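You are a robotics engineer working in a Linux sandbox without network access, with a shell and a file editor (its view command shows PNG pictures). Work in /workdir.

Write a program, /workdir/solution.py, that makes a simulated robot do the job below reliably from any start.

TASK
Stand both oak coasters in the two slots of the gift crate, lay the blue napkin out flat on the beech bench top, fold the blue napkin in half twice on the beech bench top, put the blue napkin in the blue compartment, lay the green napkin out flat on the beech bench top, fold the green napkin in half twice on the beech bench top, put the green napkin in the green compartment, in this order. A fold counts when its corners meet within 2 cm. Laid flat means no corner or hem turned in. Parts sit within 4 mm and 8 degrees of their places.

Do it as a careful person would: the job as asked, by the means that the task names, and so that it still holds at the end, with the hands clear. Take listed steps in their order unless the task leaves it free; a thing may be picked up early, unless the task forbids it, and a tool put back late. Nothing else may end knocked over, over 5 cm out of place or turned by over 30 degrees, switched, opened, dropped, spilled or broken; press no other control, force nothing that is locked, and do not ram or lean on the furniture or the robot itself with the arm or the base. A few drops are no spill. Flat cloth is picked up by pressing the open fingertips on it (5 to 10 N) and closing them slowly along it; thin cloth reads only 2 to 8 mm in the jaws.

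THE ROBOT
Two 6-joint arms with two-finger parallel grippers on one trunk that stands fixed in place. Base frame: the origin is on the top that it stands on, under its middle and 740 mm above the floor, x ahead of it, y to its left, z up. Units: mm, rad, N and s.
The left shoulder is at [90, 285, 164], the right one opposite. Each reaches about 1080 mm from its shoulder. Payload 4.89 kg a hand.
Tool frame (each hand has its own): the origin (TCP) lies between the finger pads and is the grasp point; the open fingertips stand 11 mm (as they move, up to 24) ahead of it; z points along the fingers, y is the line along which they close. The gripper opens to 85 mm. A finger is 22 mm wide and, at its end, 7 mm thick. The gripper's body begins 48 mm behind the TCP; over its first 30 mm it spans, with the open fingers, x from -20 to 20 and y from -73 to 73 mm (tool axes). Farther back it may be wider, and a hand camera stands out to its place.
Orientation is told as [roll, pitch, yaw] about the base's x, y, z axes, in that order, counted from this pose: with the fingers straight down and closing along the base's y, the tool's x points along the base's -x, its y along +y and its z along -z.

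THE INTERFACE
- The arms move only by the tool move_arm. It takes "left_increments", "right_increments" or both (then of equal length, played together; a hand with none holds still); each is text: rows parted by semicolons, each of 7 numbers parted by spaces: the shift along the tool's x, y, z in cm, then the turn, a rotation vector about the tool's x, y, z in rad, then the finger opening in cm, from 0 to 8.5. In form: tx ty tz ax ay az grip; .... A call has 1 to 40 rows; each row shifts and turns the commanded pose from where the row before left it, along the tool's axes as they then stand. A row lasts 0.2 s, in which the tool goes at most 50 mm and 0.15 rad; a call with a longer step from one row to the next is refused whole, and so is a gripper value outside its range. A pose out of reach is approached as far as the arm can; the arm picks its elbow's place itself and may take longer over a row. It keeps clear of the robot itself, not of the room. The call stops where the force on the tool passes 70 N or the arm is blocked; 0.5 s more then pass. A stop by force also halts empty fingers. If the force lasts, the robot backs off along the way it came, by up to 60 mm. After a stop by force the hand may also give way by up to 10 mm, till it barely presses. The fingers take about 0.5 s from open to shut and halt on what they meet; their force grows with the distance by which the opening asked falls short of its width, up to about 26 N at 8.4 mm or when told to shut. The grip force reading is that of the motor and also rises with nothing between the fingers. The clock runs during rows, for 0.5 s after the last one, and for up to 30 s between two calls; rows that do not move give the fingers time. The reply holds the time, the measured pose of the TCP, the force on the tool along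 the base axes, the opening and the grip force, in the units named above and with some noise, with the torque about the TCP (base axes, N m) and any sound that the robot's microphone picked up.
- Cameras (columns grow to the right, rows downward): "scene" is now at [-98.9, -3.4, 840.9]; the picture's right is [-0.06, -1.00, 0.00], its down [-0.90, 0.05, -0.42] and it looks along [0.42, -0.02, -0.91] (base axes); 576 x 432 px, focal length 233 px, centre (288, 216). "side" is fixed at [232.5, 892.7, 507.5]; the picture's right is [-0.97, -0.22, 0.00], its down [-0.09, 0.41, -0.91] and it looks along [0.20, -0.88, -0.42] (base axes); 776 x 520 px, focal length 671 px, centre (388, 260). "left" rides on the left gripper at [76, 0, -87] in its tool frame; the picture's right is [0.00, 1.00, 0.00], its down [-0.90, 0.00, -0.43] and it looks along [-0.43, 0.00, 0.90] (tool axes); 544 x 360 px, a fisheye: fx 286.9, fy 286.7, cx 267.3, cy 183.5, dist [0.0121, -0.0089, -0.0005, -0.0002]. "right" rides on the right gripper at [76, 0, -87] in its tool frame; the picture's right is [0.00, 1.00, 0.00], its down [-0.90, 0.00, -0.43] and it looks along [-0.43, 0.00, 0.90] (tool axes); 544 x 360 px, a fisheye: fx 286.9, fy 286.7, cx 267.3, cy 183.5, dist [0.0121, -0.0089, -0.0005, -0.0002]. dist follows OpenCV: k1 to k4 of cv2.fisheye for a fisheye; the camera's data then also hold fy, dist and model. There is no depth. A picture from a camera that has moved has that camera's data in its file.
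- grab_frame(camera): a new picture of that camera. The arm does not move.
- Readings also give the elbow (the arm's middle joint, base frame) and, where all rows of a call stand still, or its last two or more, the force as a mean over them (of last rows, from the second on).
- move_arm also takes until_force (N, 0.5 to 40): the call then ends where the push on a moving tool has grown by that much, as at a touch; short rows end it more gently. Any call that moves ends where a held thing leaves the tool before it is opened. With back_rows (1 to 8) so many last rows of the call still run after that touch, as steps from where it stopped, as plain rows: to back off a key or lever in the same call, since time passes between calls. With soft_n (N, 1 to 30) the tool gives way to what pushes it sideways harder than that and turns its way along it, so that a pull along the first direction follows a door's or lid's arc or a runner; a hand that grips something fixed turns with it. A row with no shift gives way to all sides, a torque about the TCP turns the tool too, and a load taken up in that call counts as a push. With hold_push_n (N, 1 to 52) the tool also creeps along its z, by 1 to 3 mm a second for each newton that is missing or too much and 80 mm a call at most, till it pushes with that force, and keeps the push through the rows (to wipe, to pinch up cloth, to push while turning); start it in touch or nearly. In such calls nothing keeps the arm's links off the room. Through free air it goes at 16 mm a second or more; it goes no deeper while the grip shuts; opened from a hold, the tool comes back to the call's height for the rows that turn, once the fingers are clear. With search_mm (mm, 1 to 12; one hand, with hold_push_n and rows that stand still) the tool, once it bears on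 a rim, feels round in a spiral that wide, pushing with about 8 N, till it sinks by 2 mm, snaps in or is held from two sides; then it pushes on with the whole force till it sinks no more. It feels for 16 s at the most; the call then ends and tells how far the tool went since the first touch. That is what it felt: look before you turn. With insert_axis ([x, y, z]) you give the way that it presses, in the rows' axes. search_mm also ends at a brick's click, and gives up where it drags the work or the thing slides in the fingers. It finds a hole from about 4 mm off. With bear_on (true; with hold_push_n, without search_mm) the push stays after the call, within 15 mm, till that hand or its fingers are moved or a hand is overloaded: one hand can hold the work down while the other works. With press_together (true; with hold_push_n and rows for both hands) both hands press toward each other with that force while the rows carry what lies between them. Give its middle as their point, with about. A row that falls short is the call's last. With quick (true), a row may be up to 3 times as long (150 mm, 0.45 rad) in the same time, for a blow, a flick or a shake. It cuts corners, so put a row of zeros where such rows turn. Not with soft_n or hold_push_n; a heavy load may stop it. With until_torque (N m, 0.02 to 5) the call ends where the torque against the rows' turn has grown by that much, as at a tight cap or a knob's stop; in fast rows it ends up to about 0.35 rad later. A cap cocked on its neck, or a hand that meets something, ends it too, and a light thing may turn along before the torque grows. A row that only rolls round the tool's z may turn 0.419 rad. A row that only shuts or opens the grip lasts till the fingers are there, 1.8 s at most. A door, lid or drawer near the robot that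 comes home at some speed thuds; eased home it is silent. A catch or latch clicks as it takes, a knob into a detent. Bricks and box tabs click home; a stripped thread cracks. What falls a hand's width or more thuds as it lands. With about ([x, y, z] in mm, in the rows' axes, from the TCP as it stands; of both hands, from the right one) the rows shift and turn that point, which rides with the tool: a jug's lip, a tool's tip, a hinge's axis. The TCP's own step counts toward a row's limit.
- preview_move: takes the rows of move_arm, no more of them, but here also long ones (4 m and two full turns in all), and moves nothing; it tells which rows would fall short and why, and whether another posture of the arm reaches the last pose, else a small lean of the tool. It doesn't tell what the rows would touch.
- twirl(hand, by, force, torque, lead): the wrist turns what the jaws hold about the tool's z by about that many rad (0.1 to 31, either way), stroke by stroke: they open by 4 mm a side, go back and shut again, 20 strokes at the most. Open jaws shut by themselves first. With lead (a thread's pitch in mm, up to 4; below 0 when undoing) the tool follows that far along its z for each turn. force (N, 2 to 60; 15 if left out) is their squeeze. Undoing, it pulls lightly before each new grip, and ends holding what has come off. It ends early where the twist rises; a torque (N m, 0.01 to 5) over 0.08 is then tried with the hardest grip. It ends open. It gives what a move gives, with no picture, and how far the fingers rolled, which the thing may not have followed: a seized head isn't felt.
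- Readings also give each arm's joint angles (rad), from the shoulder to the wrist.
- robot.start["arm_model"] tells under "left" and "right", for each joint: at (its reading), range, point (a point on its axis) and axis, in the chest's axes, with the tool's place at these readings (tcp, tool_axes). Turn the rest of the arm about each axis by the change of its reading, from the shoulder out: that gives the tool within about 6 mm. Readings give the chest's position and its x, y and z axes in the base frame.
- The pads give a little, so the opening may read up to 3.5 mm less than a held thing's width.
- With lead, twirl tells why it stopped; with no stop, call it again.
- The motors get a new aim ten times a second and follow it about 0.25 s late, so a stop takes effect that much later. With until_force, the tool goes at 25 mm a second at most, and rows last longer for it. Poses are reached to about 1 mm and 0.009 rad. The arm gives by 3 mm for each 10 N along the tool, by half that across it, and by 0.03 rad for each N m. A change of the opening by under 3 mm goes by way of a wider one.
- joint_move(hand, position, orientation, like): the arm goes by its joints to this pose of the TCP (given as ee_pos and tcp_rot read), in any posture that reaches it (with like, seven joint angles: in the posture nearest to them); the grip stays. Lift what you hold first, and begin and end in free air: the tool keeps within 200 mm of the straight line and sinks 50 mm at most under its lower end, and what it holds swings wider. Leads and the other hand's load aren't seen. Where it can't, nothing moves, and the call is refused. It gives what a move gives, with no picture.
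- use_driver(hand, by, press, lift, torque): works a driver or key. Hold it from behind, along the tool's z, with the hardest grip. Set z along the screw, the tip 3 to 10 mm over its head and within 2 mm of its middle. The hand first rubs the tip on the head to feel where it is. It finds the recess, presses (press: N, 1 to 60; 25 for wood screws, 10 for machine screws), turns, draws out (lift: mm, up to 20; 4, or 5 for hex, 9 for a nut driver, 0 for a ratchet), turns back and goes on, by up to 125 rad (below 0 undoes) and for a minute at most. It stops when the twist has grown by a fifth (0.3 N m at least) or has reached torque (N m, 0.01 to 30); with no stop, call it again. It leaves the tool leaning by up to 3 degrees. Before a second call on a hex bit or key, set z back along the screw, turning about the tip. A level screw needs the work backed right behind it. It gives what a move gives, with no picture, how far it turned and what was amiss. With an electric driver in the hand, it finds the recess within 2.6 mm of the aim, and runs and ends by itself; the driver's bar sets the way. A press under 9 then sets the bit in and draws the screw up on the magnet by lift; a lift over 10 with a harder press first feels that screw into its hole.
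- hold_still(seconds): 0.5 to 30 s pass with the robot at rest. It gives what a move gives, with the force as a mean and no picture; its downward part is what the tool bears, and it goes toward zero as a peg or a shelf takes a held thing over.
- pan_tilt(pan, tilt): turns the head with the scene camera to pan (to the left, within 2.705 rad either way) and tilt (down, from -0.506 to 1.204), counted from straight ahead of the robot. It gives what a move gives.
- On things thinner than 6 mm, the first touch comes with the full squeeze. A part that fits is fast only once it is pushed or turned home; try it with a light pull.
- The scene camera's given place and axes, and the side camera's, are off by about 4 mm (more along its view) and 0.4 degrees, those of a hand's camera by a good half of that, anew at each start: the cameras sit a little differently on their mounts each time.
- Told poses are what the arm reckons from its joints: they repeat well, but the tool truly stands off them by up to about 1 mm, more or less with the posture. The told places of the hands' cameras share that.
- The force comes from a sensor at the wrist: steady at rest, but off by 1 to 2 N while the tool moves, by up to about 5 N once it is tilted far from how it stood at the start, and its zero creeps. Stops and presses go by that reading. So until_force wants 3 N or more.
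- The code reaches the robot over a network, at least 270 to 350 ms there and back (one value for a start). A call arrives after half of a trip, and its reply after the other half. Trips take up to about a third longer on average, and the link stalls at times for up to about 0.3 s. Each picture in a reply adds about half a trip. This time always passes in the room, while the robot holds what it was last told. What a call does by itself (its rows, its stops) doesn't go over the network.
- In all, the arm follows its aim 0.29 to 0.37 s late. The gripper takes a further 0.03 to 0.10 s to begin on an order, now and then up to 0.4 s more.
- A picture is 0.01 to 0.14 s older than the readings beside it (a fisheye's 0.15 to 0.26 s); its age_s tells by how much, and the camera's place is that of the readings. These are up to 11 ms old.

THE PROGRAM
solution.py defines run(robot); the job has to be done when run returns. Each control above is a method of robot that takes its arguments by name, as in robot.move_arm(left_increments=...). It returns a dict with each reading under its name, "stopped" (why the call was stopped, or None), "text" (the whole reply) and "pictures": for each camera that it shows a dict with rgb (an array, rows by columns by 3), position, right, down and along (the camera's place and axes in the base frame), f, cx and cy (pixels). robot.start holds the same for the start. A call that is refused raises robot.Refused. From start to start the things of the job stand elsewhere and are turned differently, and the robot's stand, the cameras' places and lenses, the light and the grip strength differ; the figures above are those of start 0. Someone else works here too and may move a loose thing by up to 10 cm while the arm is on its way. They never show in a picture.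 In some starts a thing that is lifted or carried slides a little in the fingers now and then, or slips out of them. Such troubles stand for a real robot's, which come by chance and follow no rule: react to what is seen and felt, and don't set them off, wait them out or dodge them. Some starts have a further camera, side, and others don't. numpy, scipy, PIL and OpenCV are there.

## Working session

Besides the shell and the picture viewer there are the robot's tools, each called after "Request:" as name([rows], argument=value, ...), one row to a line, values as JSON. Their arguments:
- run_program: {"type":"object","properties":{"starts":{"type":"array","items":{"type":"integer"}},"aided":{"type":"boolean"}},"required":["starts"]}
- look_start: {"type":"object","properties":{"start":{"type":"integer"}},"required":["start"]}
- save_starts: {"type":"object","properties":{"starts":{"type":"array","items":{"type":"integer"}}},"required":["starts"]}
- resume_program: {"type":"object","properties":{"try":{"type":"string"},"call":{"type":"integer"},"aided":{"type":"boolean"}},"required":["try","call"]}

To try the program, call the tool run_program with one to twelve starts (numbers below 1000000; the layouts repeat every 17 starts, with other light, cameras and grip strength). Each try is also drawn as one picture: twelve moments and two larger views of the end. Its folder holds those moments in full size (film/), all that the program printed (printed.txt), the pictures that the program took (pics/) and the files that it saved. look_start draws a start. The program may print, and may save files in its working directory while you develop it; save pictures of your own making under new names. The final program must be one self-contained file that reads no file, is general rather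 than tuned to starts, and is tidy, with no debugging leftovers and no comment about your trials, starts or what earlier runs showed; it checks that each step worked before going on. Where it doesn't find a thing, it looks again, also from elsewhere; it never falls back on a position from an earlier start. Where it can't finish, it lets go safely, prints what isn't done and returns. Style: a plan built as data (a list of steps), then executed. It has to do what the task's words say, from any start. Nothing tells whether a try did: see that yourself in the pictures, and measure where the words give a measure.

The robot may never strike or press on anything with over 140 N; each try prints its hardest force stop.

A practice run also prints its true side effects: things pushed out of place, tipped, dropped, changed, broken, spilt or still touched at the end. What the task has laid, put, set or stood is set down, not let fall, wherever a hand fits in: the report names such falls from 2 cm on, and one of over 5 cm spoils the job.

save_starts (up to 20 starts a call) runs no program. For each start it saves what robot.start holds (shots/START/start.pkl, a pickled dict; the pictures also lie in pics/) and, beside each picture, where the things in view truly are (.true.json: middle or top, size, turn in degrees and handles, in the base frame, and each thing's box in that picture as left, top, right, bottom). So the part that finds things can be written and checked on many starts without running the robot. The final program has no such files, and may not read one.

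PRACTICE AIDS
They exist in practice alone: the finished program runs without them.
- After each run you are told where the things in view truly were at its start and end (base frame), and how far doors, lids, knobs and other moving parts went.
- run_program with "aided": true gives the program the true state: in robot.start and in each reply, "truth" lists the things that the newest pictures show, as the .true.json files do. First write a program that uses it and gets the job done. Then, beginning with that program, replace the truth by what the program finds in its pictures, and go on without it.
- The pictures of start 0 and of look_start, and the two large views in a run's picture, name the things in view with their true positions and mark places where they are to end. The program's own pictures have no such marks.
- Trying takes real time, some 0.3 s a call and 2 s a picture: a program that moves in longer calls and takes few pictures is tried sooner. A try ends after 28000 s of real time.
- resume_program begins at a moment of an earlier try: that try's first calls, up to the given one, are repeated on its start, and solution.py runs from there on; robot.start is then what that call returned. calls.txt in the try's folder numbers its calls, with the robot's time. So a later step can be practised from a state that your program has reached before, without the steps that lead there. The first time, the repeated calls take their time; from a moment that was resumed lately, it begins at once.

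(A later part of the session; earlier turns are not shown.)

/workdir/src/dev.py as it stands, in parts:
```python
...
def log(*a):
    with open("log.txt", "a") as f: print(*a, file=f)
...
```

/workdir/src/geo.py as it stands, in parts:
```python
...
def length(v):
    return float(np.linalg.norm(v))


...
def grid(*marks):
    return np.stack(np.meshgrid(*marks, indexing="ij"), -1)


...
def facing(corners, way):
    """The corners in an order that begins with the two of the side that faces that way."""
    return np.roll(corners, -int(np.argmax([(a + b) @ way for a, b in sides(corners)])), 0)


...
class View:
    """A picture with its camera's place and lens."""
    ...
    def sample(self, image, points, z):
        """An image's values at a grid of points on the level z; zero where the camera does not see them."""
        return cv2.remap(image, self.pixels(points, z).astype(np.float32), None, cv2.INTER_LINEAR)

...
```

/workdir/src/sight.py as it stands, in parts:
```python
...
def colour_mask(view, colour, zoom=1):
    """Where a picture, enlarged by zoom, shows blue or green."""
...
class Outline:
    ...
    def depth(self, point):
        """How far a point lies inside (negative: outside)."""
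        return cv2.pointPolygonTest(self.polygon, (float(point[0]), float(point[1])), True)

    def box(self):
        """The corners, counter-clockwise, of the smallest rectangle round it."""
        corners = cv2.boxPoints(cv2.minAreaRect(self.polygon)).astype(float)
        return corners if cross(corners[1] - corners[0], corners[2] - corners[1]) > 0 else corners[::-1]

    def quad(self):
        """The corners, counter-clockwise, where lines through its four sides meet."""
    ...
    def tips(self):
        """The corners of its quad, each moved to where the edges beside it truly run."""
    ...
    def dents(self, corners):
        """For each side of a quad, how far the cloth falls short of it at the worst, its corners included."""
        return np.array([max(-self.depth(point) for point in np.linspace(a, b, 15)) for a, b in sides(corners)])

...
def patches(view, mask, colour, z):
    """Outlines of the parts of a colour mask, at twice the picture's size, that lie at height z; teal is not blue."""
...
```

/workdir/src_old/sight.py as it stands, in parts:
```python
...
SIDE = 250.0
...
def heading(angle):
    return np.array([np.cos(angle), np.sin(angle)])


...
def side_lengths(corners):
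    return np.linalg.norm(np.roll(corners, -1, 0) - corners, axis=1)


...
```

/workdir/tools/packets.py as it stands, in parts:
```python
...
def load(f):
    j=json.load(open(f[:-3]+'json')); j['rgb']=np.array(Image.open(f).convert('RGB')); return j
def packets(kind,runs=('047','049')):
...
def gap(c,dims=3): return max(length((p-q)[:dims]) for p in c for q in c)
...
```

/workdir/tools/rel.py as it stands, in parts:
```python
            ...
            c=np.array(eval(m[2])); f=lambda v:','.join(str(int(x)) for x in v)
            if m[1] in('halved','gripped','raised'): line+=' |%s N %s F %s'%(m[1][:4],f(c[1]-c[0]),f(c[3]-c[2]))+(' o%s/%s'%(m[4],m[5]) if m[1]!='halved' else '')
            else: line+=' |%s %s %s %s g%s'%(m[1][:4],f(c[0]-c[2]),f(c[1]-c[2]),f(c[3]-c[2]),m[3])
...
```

View /workdir/view/a.png

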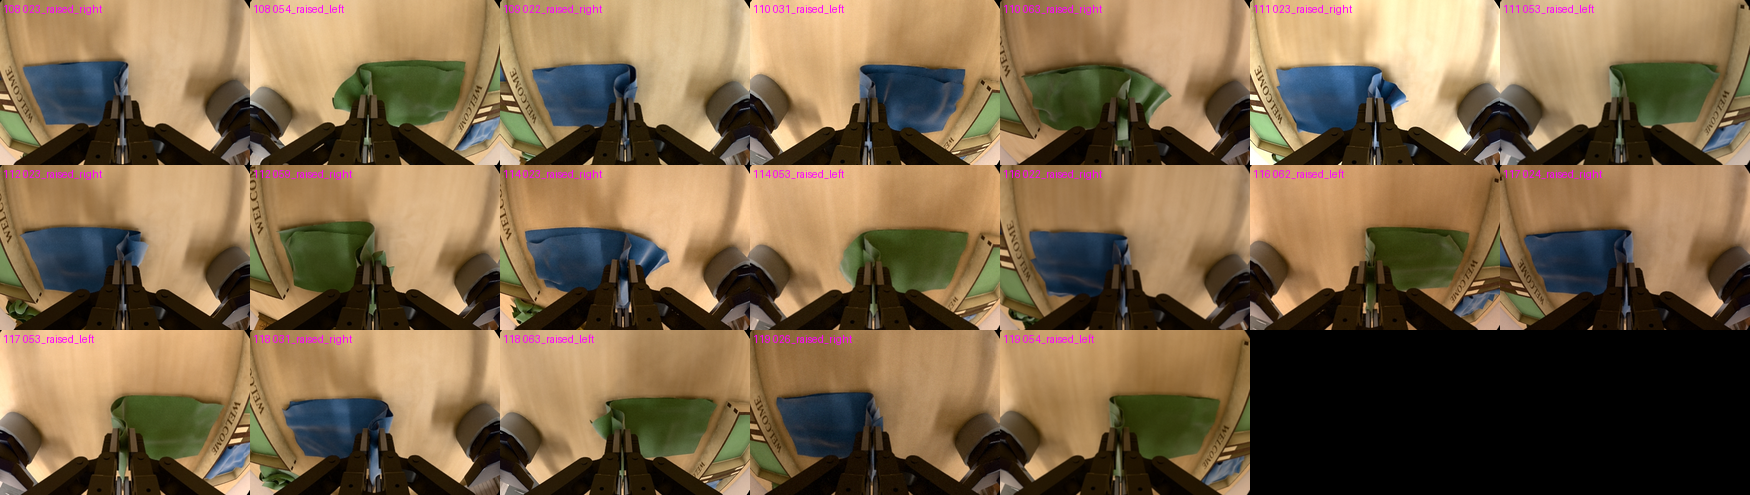

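```bash
cd /workdir; cat > tools/raised.py <<'EOF'
import sys,glob,json,numpy as np
sys.path.insert(0,'/workdir/src'); sys.path.insert(0,'/workdir/tools')
from sight import *
from packets import load
for f in sorted(glob.glob('/workdir/runs/%s_*/snaps/*raised*.png'%sys.argv[1])):
    j=load(f); v=View(j); col=j['colour'][:-7]
    m=colour_mask(v,col).astype(np.float32)
    tip=v.pos+(-76)*(-0.43*v.axes[2]-0.9*v.axes[1])+111*(0.9*v.axes[2]-0.43*v.axes[1])
    t=[t for t in j['truth'] if t['name']==j['colour']][0]; c=np.array(t['own_corners'],float); n=c[np.argsort(np.linalg.norm(c-tip,axis=1))[:2]]
    xs=np.arange(-110,0,2.0); ys=np.arange(-70,71,2.0)
    s=v.sample(m,tip[:2]+grid(xs,ys),5.0)>0.5
    far=[-xs[i] for i in range(len(xs)) if s[i].sum()>=3]
    print(f.split('/')[3][9:]+col[0],'tip',tip.round(),'reach',max(far,default=0),'area>20',int(s[xs<-20].sum()*4),'area>28',int(s[xs<-28].sum()*4),'corners',(n-tip).round().astype(int).tolist())
EOF
python3 tools/raised.py 049; grep -h "T raised" runs/049_*/log.txt | cut -c1-110 | head -3
```

```text
108b tip [207. -52.  57.] reach 4.0 area>20 0 area>28 0 corners [[-6, -22, -8], [-5, -22, -14]]
108g tip [211.  52.  57.] reach 66.0 area>20 1856 area>28 1512 corners [[1, 20, -3], [-50, -12, -27]]
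109b tip [208. -51.  57.] reach 18.0 area>20 0 area>28 0 corners [[-6, -20, -12], [-13, -23, -4]]
110b tip [196.  56.  58.] reach 16.0 area>20 0 area>28 0 corners [[-11, 17, -11], [-1, 17, 20]]
110g tip [207. -51.  57.] reach 70.0 area>20 2320 area>28 1932 corners [[-4, -20, 1], [-78, 31, -56]]
111b tip [210. -52.  55.] reach 50.0 area>20 964 area>28 652 corners [[0, -20, -7], [-43, 13, -24]]
111g tip [207.  52.  58.] reach 18.0 area>20 0 area>28 0 corners [[1, 21, -3], [-4, 19, -14]]
112b tip [206. -54.  57.] reach 30.0 area>20 288 area>28 20 corners [[-11, -21, -4], [-34, 0, -48]]
112g tip [217. -52.  57.] reach 34.0 area>20 100 area>28 80 corners [[-7, -25, 6], [-25, 3, -11]]
114b tip [209. -53.  57.] reach 68.0 area>20 2012 area>28 1648 corners [[-4, -19, 6], [-79, 36, -56]]
114g tip [207.  51.  58.] reach 48.0 area>20 1536 area>28 1040 corners [[-11, 19, -9], [-56, -50, -57]]
116b tip [215. -49.  57.] reach 10.0 area>20 0 area>28 0 corners [[2, -14, -2], [1, -17, -5]]
116g tip [203.  49.  57.] reach 6.0 area>20 0 area>28 0 corners [[-5, 8, -15], [-6, 19, -15]]
117b tip [204. -55.  54.] reach 12.0 area>20 0 area>28 0 corners [[2, -12, -6], [4, -13, -18]]
117g tip [205.  55.  58.] reach 16.0 area>20 0 area>28 0 corners [[-1, 17, 5], [-11, 14, -15]]
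118b tip [201. -50.  57.] reach 26.0 area>20 108 area>28 0 corners [[-7, -17, -1], [-15, -13, -7]]
118g tip [209.  54.  59.] reach 44.0 area>20 768 area>28 424 corners [[-12, 21, -8], [-45, -7, -42]]
119b tip [207. -57.  57.] reach 14.0 area>20 0 area>28 0 corners [[-11, -16, -7], [-7, -17, -24]]
119g tip [205.  52.  58.] reach 16.0 area>20 0 area>28 0 corners [[-4, 19, -3], [-11, 20, -18]]
T raised [[202,-74,43],[201,-74,49],[364,-72,1],[363,-75,5]] gap 170 open 2.7 3.0
T raised [[161,40,30],[212,72,54],[355,65,1],[357,49,3]] gap 198 open 1.9 2.7
T raised [[202,-71,45],[195,-74,53],[356,-72,2],[352,-72,2]] gap 169 open 1.4 3.6
```

```bash
cd /workdir; cat > tools/halves.py <<'EOF'
import sys,numpy as np
sys.path.insert(0,'/workdir/src'); sys.path.insert(0,'/workdir/tools')
from sight import *
from packets import *
np.set_printoptions(precision=0,suppress=True,linewidth=200)
rows=[]
for n,f,col,c,t in packets(sys.argv[1],sys.argv[2].split(',')):
    v=View(load(f)); os_=patches(v,colour_mask(v,col,2),col,3.0)
    if not os_: continue
    o=max(os_,key=lambda o:o.depth(t['centre'][:2]))
    q=facing(o.quad(),heading(-np.pi/2)); p=facing(o.tips(),heading(-np.pi/2)); b=facing(o.box(),heading(-np.pi/2))
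    if sys.argv[1]=='half':
        c=c[np.argsort(c[:,0])]; g=max(length(c[0]-c[1]),length(c[2]-c[3])); s='N %s F %s'%(c[1]-c[0],c[3]-c[2])
    else: g=gap(c); s='span %s'%np.ptp(c,axis=0)
    rows.append((g,'%s g%.0f %s | quad %s tips %s box %s dent %s area %.3f'%(n,g,s,side_lengths(q),side_lengths(p),side_lengths(b)[:2],o.dents(q),o.area/SIDE**2)))
for g,s in sorted(rows): print(s.replace('. ',' ').replace('.]',']').replace('  ',' '))
EOF
python3 tools/halves.py half 047,049; python3 - <<'EOF'
import glob,numpy as np
from PIL import Image
res={}
for f in glob.glob('/workdir/shots/*/pics/000_*.png')+glob.glob('/workdir/runs/04[079]_*/pics/000_*.png'):
    cam=f.split('_')[-1][:-4]; a=np.array(Image.open(f).convert('RGB')).reshape(-1,3).astype(float); l=np.log(a+4); c=l[:,[0,2]]-l[:,[1]]
    sel=(c[:,0]>0.02)&(c[:,1]<-0.08)&(l[:,1]>np.percentile(l[:,1],40))&(a.max(1)<250)
    res.setdefault(cam,[]).append([*np.median(c[sel],0),sel.mean()])
for cam,r in res.items(): r=np.array(r); print(cam,len(r),np.percentile(r,[0,10,50,90,100],axis=0).T.round(2).tolist())
EOF
```

```text
107bf g5 N [ 3 -1 3] F [ 5 0 -1] | quad [255 124 251 125] tips [254 124 252 126] box [255 127] dent [4 4 1 3] area 0.504
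96bf g6 N [3 5 2] F [ 1 0 -3] | quad [251 126 256 127] tips [252 126 256 128] box [256 129] dent [0 5 5 3] area 0.513
101bf g7 N [ 4 -3 1] F [4 2 5] | quad [254 120 243 122] tips [254 121 243 121] box [254 125] dent [7 5 2 7] area 0.480
108bf g7 N [5 3 4] F [ 1 3 -3] | quad [254 124 248 124] tips [255 125 249 124] box [254 128] dent [3 2 1 3] area 0.499
117bf g7 N [5 1 1] F [0 2 7] | quad [259 122 249 127] tips [257 122 249 124] box [257 129] dent [7 6 1 7] area 0.504
114gf g8 N [ 3 -4 6] F [ 2 -1 0] | quad [249 124 254 122] tips [248 124 254 122] box [254 127] dent [2 5 5 2] area 0.493
117gf g9 N [ 5 -1 7] F [1 2 2] | quad [248 124 255 123] tips [249 125 256 123] box [256 128] dent [1 5 5 4] area 0.498
97bf g9 N [ 6 -6 4] F [2 1 9] | quad [251 126 245 116] tips [251 124 244 122] box [253 128] dent [7 3 1 7] area 0.481
104gf g9 N [ 9 2 -2] F [ 4 -2 0] | quad [244 122 256 120] tips [244 122 255 122] box [254 126] dent [2 6 6 5] area 0.484
109bf g9 N [ 2 -2 9] F [ 4 0 -1] | quad [254 124 249 124] tips [254 122 249 126] box [254 127] dent [6 6 1 2] area 0.499
100gf g10 N [ 3 -1 9] F [ 2 -3 0] | quad [250 125 254 126] tips [251 125 255 124] box [255 128] dent [1 3 5 5] area 0.506
103bf g10 N [3 1 1] F [ 1  0 -10] | quad [252 123 249 124] tips [252 122 249 124] box [253 126] dent [4 3 2 4] area 0.493
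119gf g10 N [8 2 6] F [ 3 -2 1] | quad [246 123 254 123] tips [247 121 255 124] box [255 126] dent [1 6 6 5] area 0.491
102bf g10 N [3 1 4] F [ 1 -2 -10] | quad [260 130 249 114] tips [262 128 250 121] box [261 128] dent [4 3 2 4] area 0.498
106bf g12 N [8 3 8] F [9 2 0] | quad [249 122 260 121] tips [250 123 261 123] box [260 125] dent [1 3 6 6] area 0.497
118gf g12 N [ 6 -2 7] F [ 0 -1 12] | quad [245 125 258 124] tips [246 124 258 123] box [257 127] dent [1 5 5 4] area 0.499
119bf g12 N [ 2 7 10] F [3 6 0] | quad [252 118 243 126] tips [252 120 242 123] box [251 128] dent [7 5 3 7] area 0.481
112bf g13 N [ 5 -3 5] F [ 0 -1 13] | quad [254 123 246 124] tips [255 123 248 125] box [256 126] dent [3 3 1 2] area 0.495
98bf g13 N [4 2 4] F [ 1 13 2] | quad [254 123 242 116] tips [253 121 242 119] box [253 127] dent [7 7 3 5] area 0.473
110gf g13 N [10 1 8] F [ 4  8 -10] | quad [256 118 241 129] tips [255 109 243 126] box [255 127] dent [12 12 5 7] area 0.483
104bf g14 N [ 8 -11  1] F [ 8 -2 0] | quad [260 126 240 117] tips [259 123 242 117] box [258 126] dent [12 3 1 12] area 0.482
97gf g14 N [ 6 -1 5] F [ 1 -1 -14] | quad [249 124 257 123] tips [250 125 258 123] box [258 126] dent [1 3 3 3] area 0.499
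102gf g15 N [15 3 2] F [7 0 0] | quad [248 124 264 122] tips [248 124 263 126] box [262 128] dent [2 6 6 6] area 0.504
108gf g16 N [4 0 5] F [ 2 -16  2] | quad [252 121 255 124] tips [249 123 255 123] box [259 126] dent [4 7 7 4] area 0.492
111gf g16 N [0 0 1] F [ 6  3 -15] | quad [249 125 254 125] tips [250 123 253 123] box [256 126] dent [3 5 5 4] area 0.499
103gf g17 N [3 1 0] F [ 6  5 -15] | quad [246 128 255 111] tips [248 123 255 115] box [255 124] dent [3 6 6 4] area 0.478
100bf g17 N [10 1 4] F [10 14 -3] | quad [265 124 244 125] tips [264 122 247 125] box [264 126] dent [11 11 1 2] area 0.504
118bf g18 N [ 7 -4 -2] F [13 -8 10] | quad [261 122 246 116] tips [260 121 244 110] box [260 123] dent [9 9 7 7] area 0.477
105gf g20 N [ 2 18 3] F [ 12 -7 -14] | quad [256 121 255 128] tips [257 124 257 128] box [259 129] dent [4 2 2 4] area 0.510
101gf g20 N [11 -1 8] F [ 8 17 -7] | quad [242 121 253 119] tips [242 120 253 120] box [252 124] dent [ 1 10 10 4] area 0.475
114bf g20 N [10 2 8] F [ 3 20 1] | quad [256 121 247 122] tips [255 122 246 123] box [255 125] dent [6 6 1 2] area 0.488
106gf g22 N [ 6 -11 18] F [ 3  0 -18] | quad [250 128 256 122] tips [251 126 256 123] box [256 128] dent [1 6 6 1] area 0.504
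105bf g25 N [ 17 -18  1] F [ 6 -10 -7] | quad [255 121 259 125] tips [255 123 258 124] box [261 127] dent [4 5 5 5] area 0.504
99bf g33 N [ 10 -31 -1] F [11 4 -3] | quad [252 120 249 123] tips [247 120 248 129] box [254 130] dent [6 5 5 6] area 0.486
112gf g34 N [ 13 -29 -11] F [ 23 -18 -8] | quad [255 114 248 136] tips [251 104 249 132] box [256 132] dent [11 7 6 11] area 0.493
111bf g36 N [12 1 -3] F [13 34 0] | quad [256 124 254 126] tips [252 124 252 126] box [262 129] dent [9 9 9 2] area 0.507
98gf g36 N [17 9 3] F [ 7 -34 11] | quad [261 138 259 118] tips [257 137 253 123] box [265 138] dent [6 8 8 6] area 0.529
110bf g37 N [22 6 4] F [ 3 -37  1] | quad [254 130 259 122] tips [253 135 254 123] box [264 136] dent [2 9 9 4] area 0.518
96gf g51 N [ 42 -29 -1] F [ 36 -13 -9] | quad [250 121 265 131] tips [240 121 258 127] box [271 134] dent [13 7 15 15] area 0.507
116gf g53 N [ 8 15 -6] F [42 32 0] | quad [247 121 257 121] tips [247 120 257 121] box [256 124] dent [ 4 6 12 12] area 0.484
116bf g66 N [15 -2 -2] F [14 64 0] | quad [244 131 258 123] tips [244 132 251 120] box [262 136] dent [ 5 12 12 5] area 0.505
scene 53 [[0.1, 0.13, 0.16, 0.19, 0.22], [-0.29, -0.28, -0.17, -0.14, -0.12], [0.14, 0.23, 0.32, 0.37, 0.49]]
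left 53 [[0.06, 0.11, 0.18, 0.23, 0.34], [-0.39, -0.33, -0.19, -0.14, -0.13], [0.14, 0.33, 0.55, 0.58, 0.6]]
right 53 [[0.11, 0.14, 0.19, 0.23, 0.26], [-0.4, -0.35, -0.28, -0.14, -0.09], [0.05, 0.27, 0.54, 0.58, 0.6]]
side 53 [[0.12, 0.14, 0.16, 0.21, 0.23], [-0.39, -0.3, -0.16, -0.13, -0.11], [0.17, 0.32, 0.49, 0.57, 0.59]]
```

```bash
cd /workdir; python3 tools/halves.py quarter 047,049 | awk '{ if (NR<=48) print }'
```

```text
111gs g9 span [4 5 8] | quad [107 125 128 125] tips [109 123 128 126] box [125 129] dent [1 3 4 4] area 0.235
96bi g11 span [9 7 4] | quad [126 125 124 127] tips [125 125 124 127] box [129 128] dent [3 4 4 3] area 0.251
104gi g13 span [ 4 10 8] | quad [128 131 121 122] tips [128 132 121 124] box [127 132] dent [10 10 2 2] area 0.252
106gi g13 span [ 6 9 10] | quad [133 133 128 125] tips [130 131 124 125] box [134 133] dent [20 20 11 2] area 0.262
109bi g14 span [ 6 4 12] | quad [125 123 124 129] tips [125 123 123 128] box [126 128] dent [3 2 3 3] area 0.250
111gi g15 span [11 11 10] | quad [123 126 127 127] tips [123 126 127 128] box [128 129] dent [3 3 3 3] area 0.252
119gi g16 span [15 4 4] | quad [122 125 126 124] tips [123 125 128 125] box [128 126] dent [3 4 4 3] area 0.248
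108bi g16 span [14 3 8] | quad [128 130 124 125] tips [128 130 124 126] box [128 130] dent [5 5 1 1] area 0.257
97bi g18 span [ 9 10 13] | quad [130 130 126 124] tips [128 131 124 124] box [130 131] dent [9 9 3 3] area 0.258
103gi g18 span [ 9 13 13] | quad [127 135 129 124] tips [127 132 128 123] box [131 135] dent [15 15 4 2] area 0.262
119bi g18 span [ 5 15 10] | quad [122 122 123 126] tips [122 121 123 126] box [124 126] dent [2 2 2 2] area 0.242
101gi g20 span [ 9 17 16] | quad [123 124 127 123] tips [123 122 126 123] box [127 125] dent [4 9 9 4] area 0.244
117gi g20 span [19 6 6] | quad [125 124 128 127] tips [125 123 128 127] box [129 129] dent [2 3 3 2] area 0.253
119bb g20 span [10 17 4] | quad [120 120 124 127] tips [120 121 123 128] box [125 128] dent [3 2 2 3] area 0.240
102gi g21 span [ 8 10 17] | quad [119 127 122 127] tips [120 125 122 126] box [123 130] dent [3 3 3 3] area 0.245
105gi g21 span [19 15 12] | quad [130 125 131 131] tips [130 125 130 130] box [136 131] dent [2 4 4 3] area 0.266
105bi g21 span [11 10 15] | quad [122 134 130 128] tips [123 132 130 128] box [129 134] dent [3 8 8 3] area 0.262
98bi g22 span [13 19 15] | quad [122 128 129 123] tips [122 127 128 124] box [129 131] dent [1 9 9 2] area 0.251
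100bi g23 span [ 3 14 21] | quad [123 127 128 126] tips [124 126 128 126] box [130 128] dent [5 5 5 5] area 0.252
97gi g23 span [ 9 4 21] | quad [126 125 120 125] tips [125 126 121 126] box [125 128] dent [2 2 3 3] area 0.247
112bs g24 span [22 9 13] | quad [133 126 116 123] tips [132 126 118 124] box [132 127] dent [3 4 4 3] area 0.247
106bi g26 span [24 9 18] | quad [123 123 128 128] tips [123 123 128 128] box [128 128] dent [4 1 4 4] area 0.250
117gs g26 span [26 6 9] | quad [117 126 135 124] tips [117 125 134 124] box [132 127] dent [2 5 5 5] area 0.250
117bs g26 span [22 16 14] | quad [138 127 120 123] tips [135 126 119 123] box [133 129] dent [5 5 3 5] area 0.255
118bi g27 span [24 9 7] | quad [127 123 122 125] tips [127 120 121 125] box [128 127] dent [ 3 13 13 2] area 0.244
103bi g27 span [22 2 15] | quad [125 126 125 125] tips [125 126 125 125] box [126 127] dent [3 3 3 3] area 0.250
108bs g27 span [26 2 10] | quad [130 118 119 121] tips [125 120 114 120] box [132 123] dent [10 3 3 10] area 0.234
117bi g28 span [24 6 16] | quad [133 124 125 127] tips [132 123 125 128] box [132 130] dent [4 4 1 2] area 0.258
111bi g30 span [17 28 13] | quad [118 139 129 129] tips [116 137 126 127] box [127 138] dent [6 6 5 4] area 0.261
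100gi g30 span [27 6 13] | quad [125 126 125 128] tips [125 125 126 128] box [127 129] dent [3 1 2 3] area 0.253
112bi g30 span [26 20 15] | quad [131 123 123 125] tips [131 123 123 125] box [132 126] dent [3 1 1 3] area 0.252
118gb g31 span [27 22 19] | quad [124 126 114 126] tips [125 126 115 126] box [125 128] dent [4 4 3 2] area 0.238
101bi g31 span [29 11 21] | quad [122 124 125 123] tips [122 123 124 124] box [126 125] dent [4 4 4 3] area 0.242
111bs g33 span [25 28 3] | quad [139 139 118 125] tips [136 137 117 122] box [135 135] dent [15 7 4 15] area 0.264
98gi g35 span [24 31 14] | quad [135 141 132 127] tips [132 139 125 128] box [138 138] dent [9 9 8 2] area 0.281
118bs g35 span [26 23 13] | quad [129 119 113 128] tips [128 117 111 127] box [126 127] dent [ 6 12 12 6] area 0.233
118gi g40 span [25 24 26] | quad [129 125 122 125] tips [128 125 118 126] box [129 128] dent [4 7 7 2] area 0.249
110bi g41 span [20 41 2] | quad [128 139 126 124] tips [127 138 124 126] box [131 138] dent [ 4 14 14 1] area 0.264
102bi g42 span [32 19 29] | quad [119 127 128 126] tips [120 127 126 126] box [128 127] dent [2 6 6 3] area 0.249
112gi g43 span [27 37 10] | quad [127 139 129 133] tips [126 136 126 132] box [133 139] dent [19 19 9 2] area 0.269
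110bb g43 span [19 41 3] | quad [129 133 125 126] tips [126 131 120 127] box [132 135] dent [ 6 16 16 2] area 0.258
116gs g46 span [32 33 15] | quad [120 124 123 120] tips [118 118 118 122] box [127 127] dent [13 13 5 5] area 0.232
116gi g52 span [40 34 12] | quad [124 124 127 124] tips [125 120 126 124] box [127 127] dent [5 5 5 2] area 0.247
109bs g55 span [46 32 2] | quad [121 116 105 108] tips [115 115 104 104] box [121 118] dent [14 10 4 14] area 0.197
108gi g58 span [53 23 20] | quad [120 127 134 128] tips [121 125 132 128] box [132 130] dent [ 3 10 10 4] area 0.256
96gi g61 span [54 22 25] | quad [128 124 126 129] tips [129 123 126 127] box [131 130] dent [3 5 5 3] area 0.255
112gb g61 span [42 49 8] | quad [130 143 135 137] tips [130 142 129 135] box [144 145] dent [21 21 14 4] area 0.284
119gs g62 span [62 4 4] | quad [109 122 135 122] tips [110 119 133 121] box [131 123] dent [5 5 7 7] area 0.233
```

```bash
cd /workdir; python3 - <<'EOF'
import sys,glob,numpy as np,cv2
from PIL import Image
ims=[]
for f,box in [(sorted(glob.glob('runs/049_start117/snaps/*landed*.png'))[0],(40,60,300,290)),(sorted(glob.glob('runs/049_start111/snaps/*landed*.png'))[1],(250,60,510,290)),(sorted(glob.glob('runs/049_start119/snaps/*regripped*.png'))[0],(40,60,300,290)),(sorted(glob.glob('runs/049_start108/snaps/*regripped*.png'))[-1],(250,60,510,290))]:
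    a=np.array(Image.open(f).convert('RGB').crop(box)).astype(np.float32); l=np.log(a.sum(-1)+8)
    hp=cv2.GaussianBlur(l,(0,0),0.8)-cv2.GaussianBlur(l,(0,0),5)
    ims.append(np.vstack([a,np.dstack([np.clip(128+hp*2500,0,255)]*3)]))
Image.fromarray(cv2.resize(np.hstack(ims).astype(np.uint8),None,fx=1.5,fy=1.5)).save('view/a.png')
EOF
```

```text
(no output)
```

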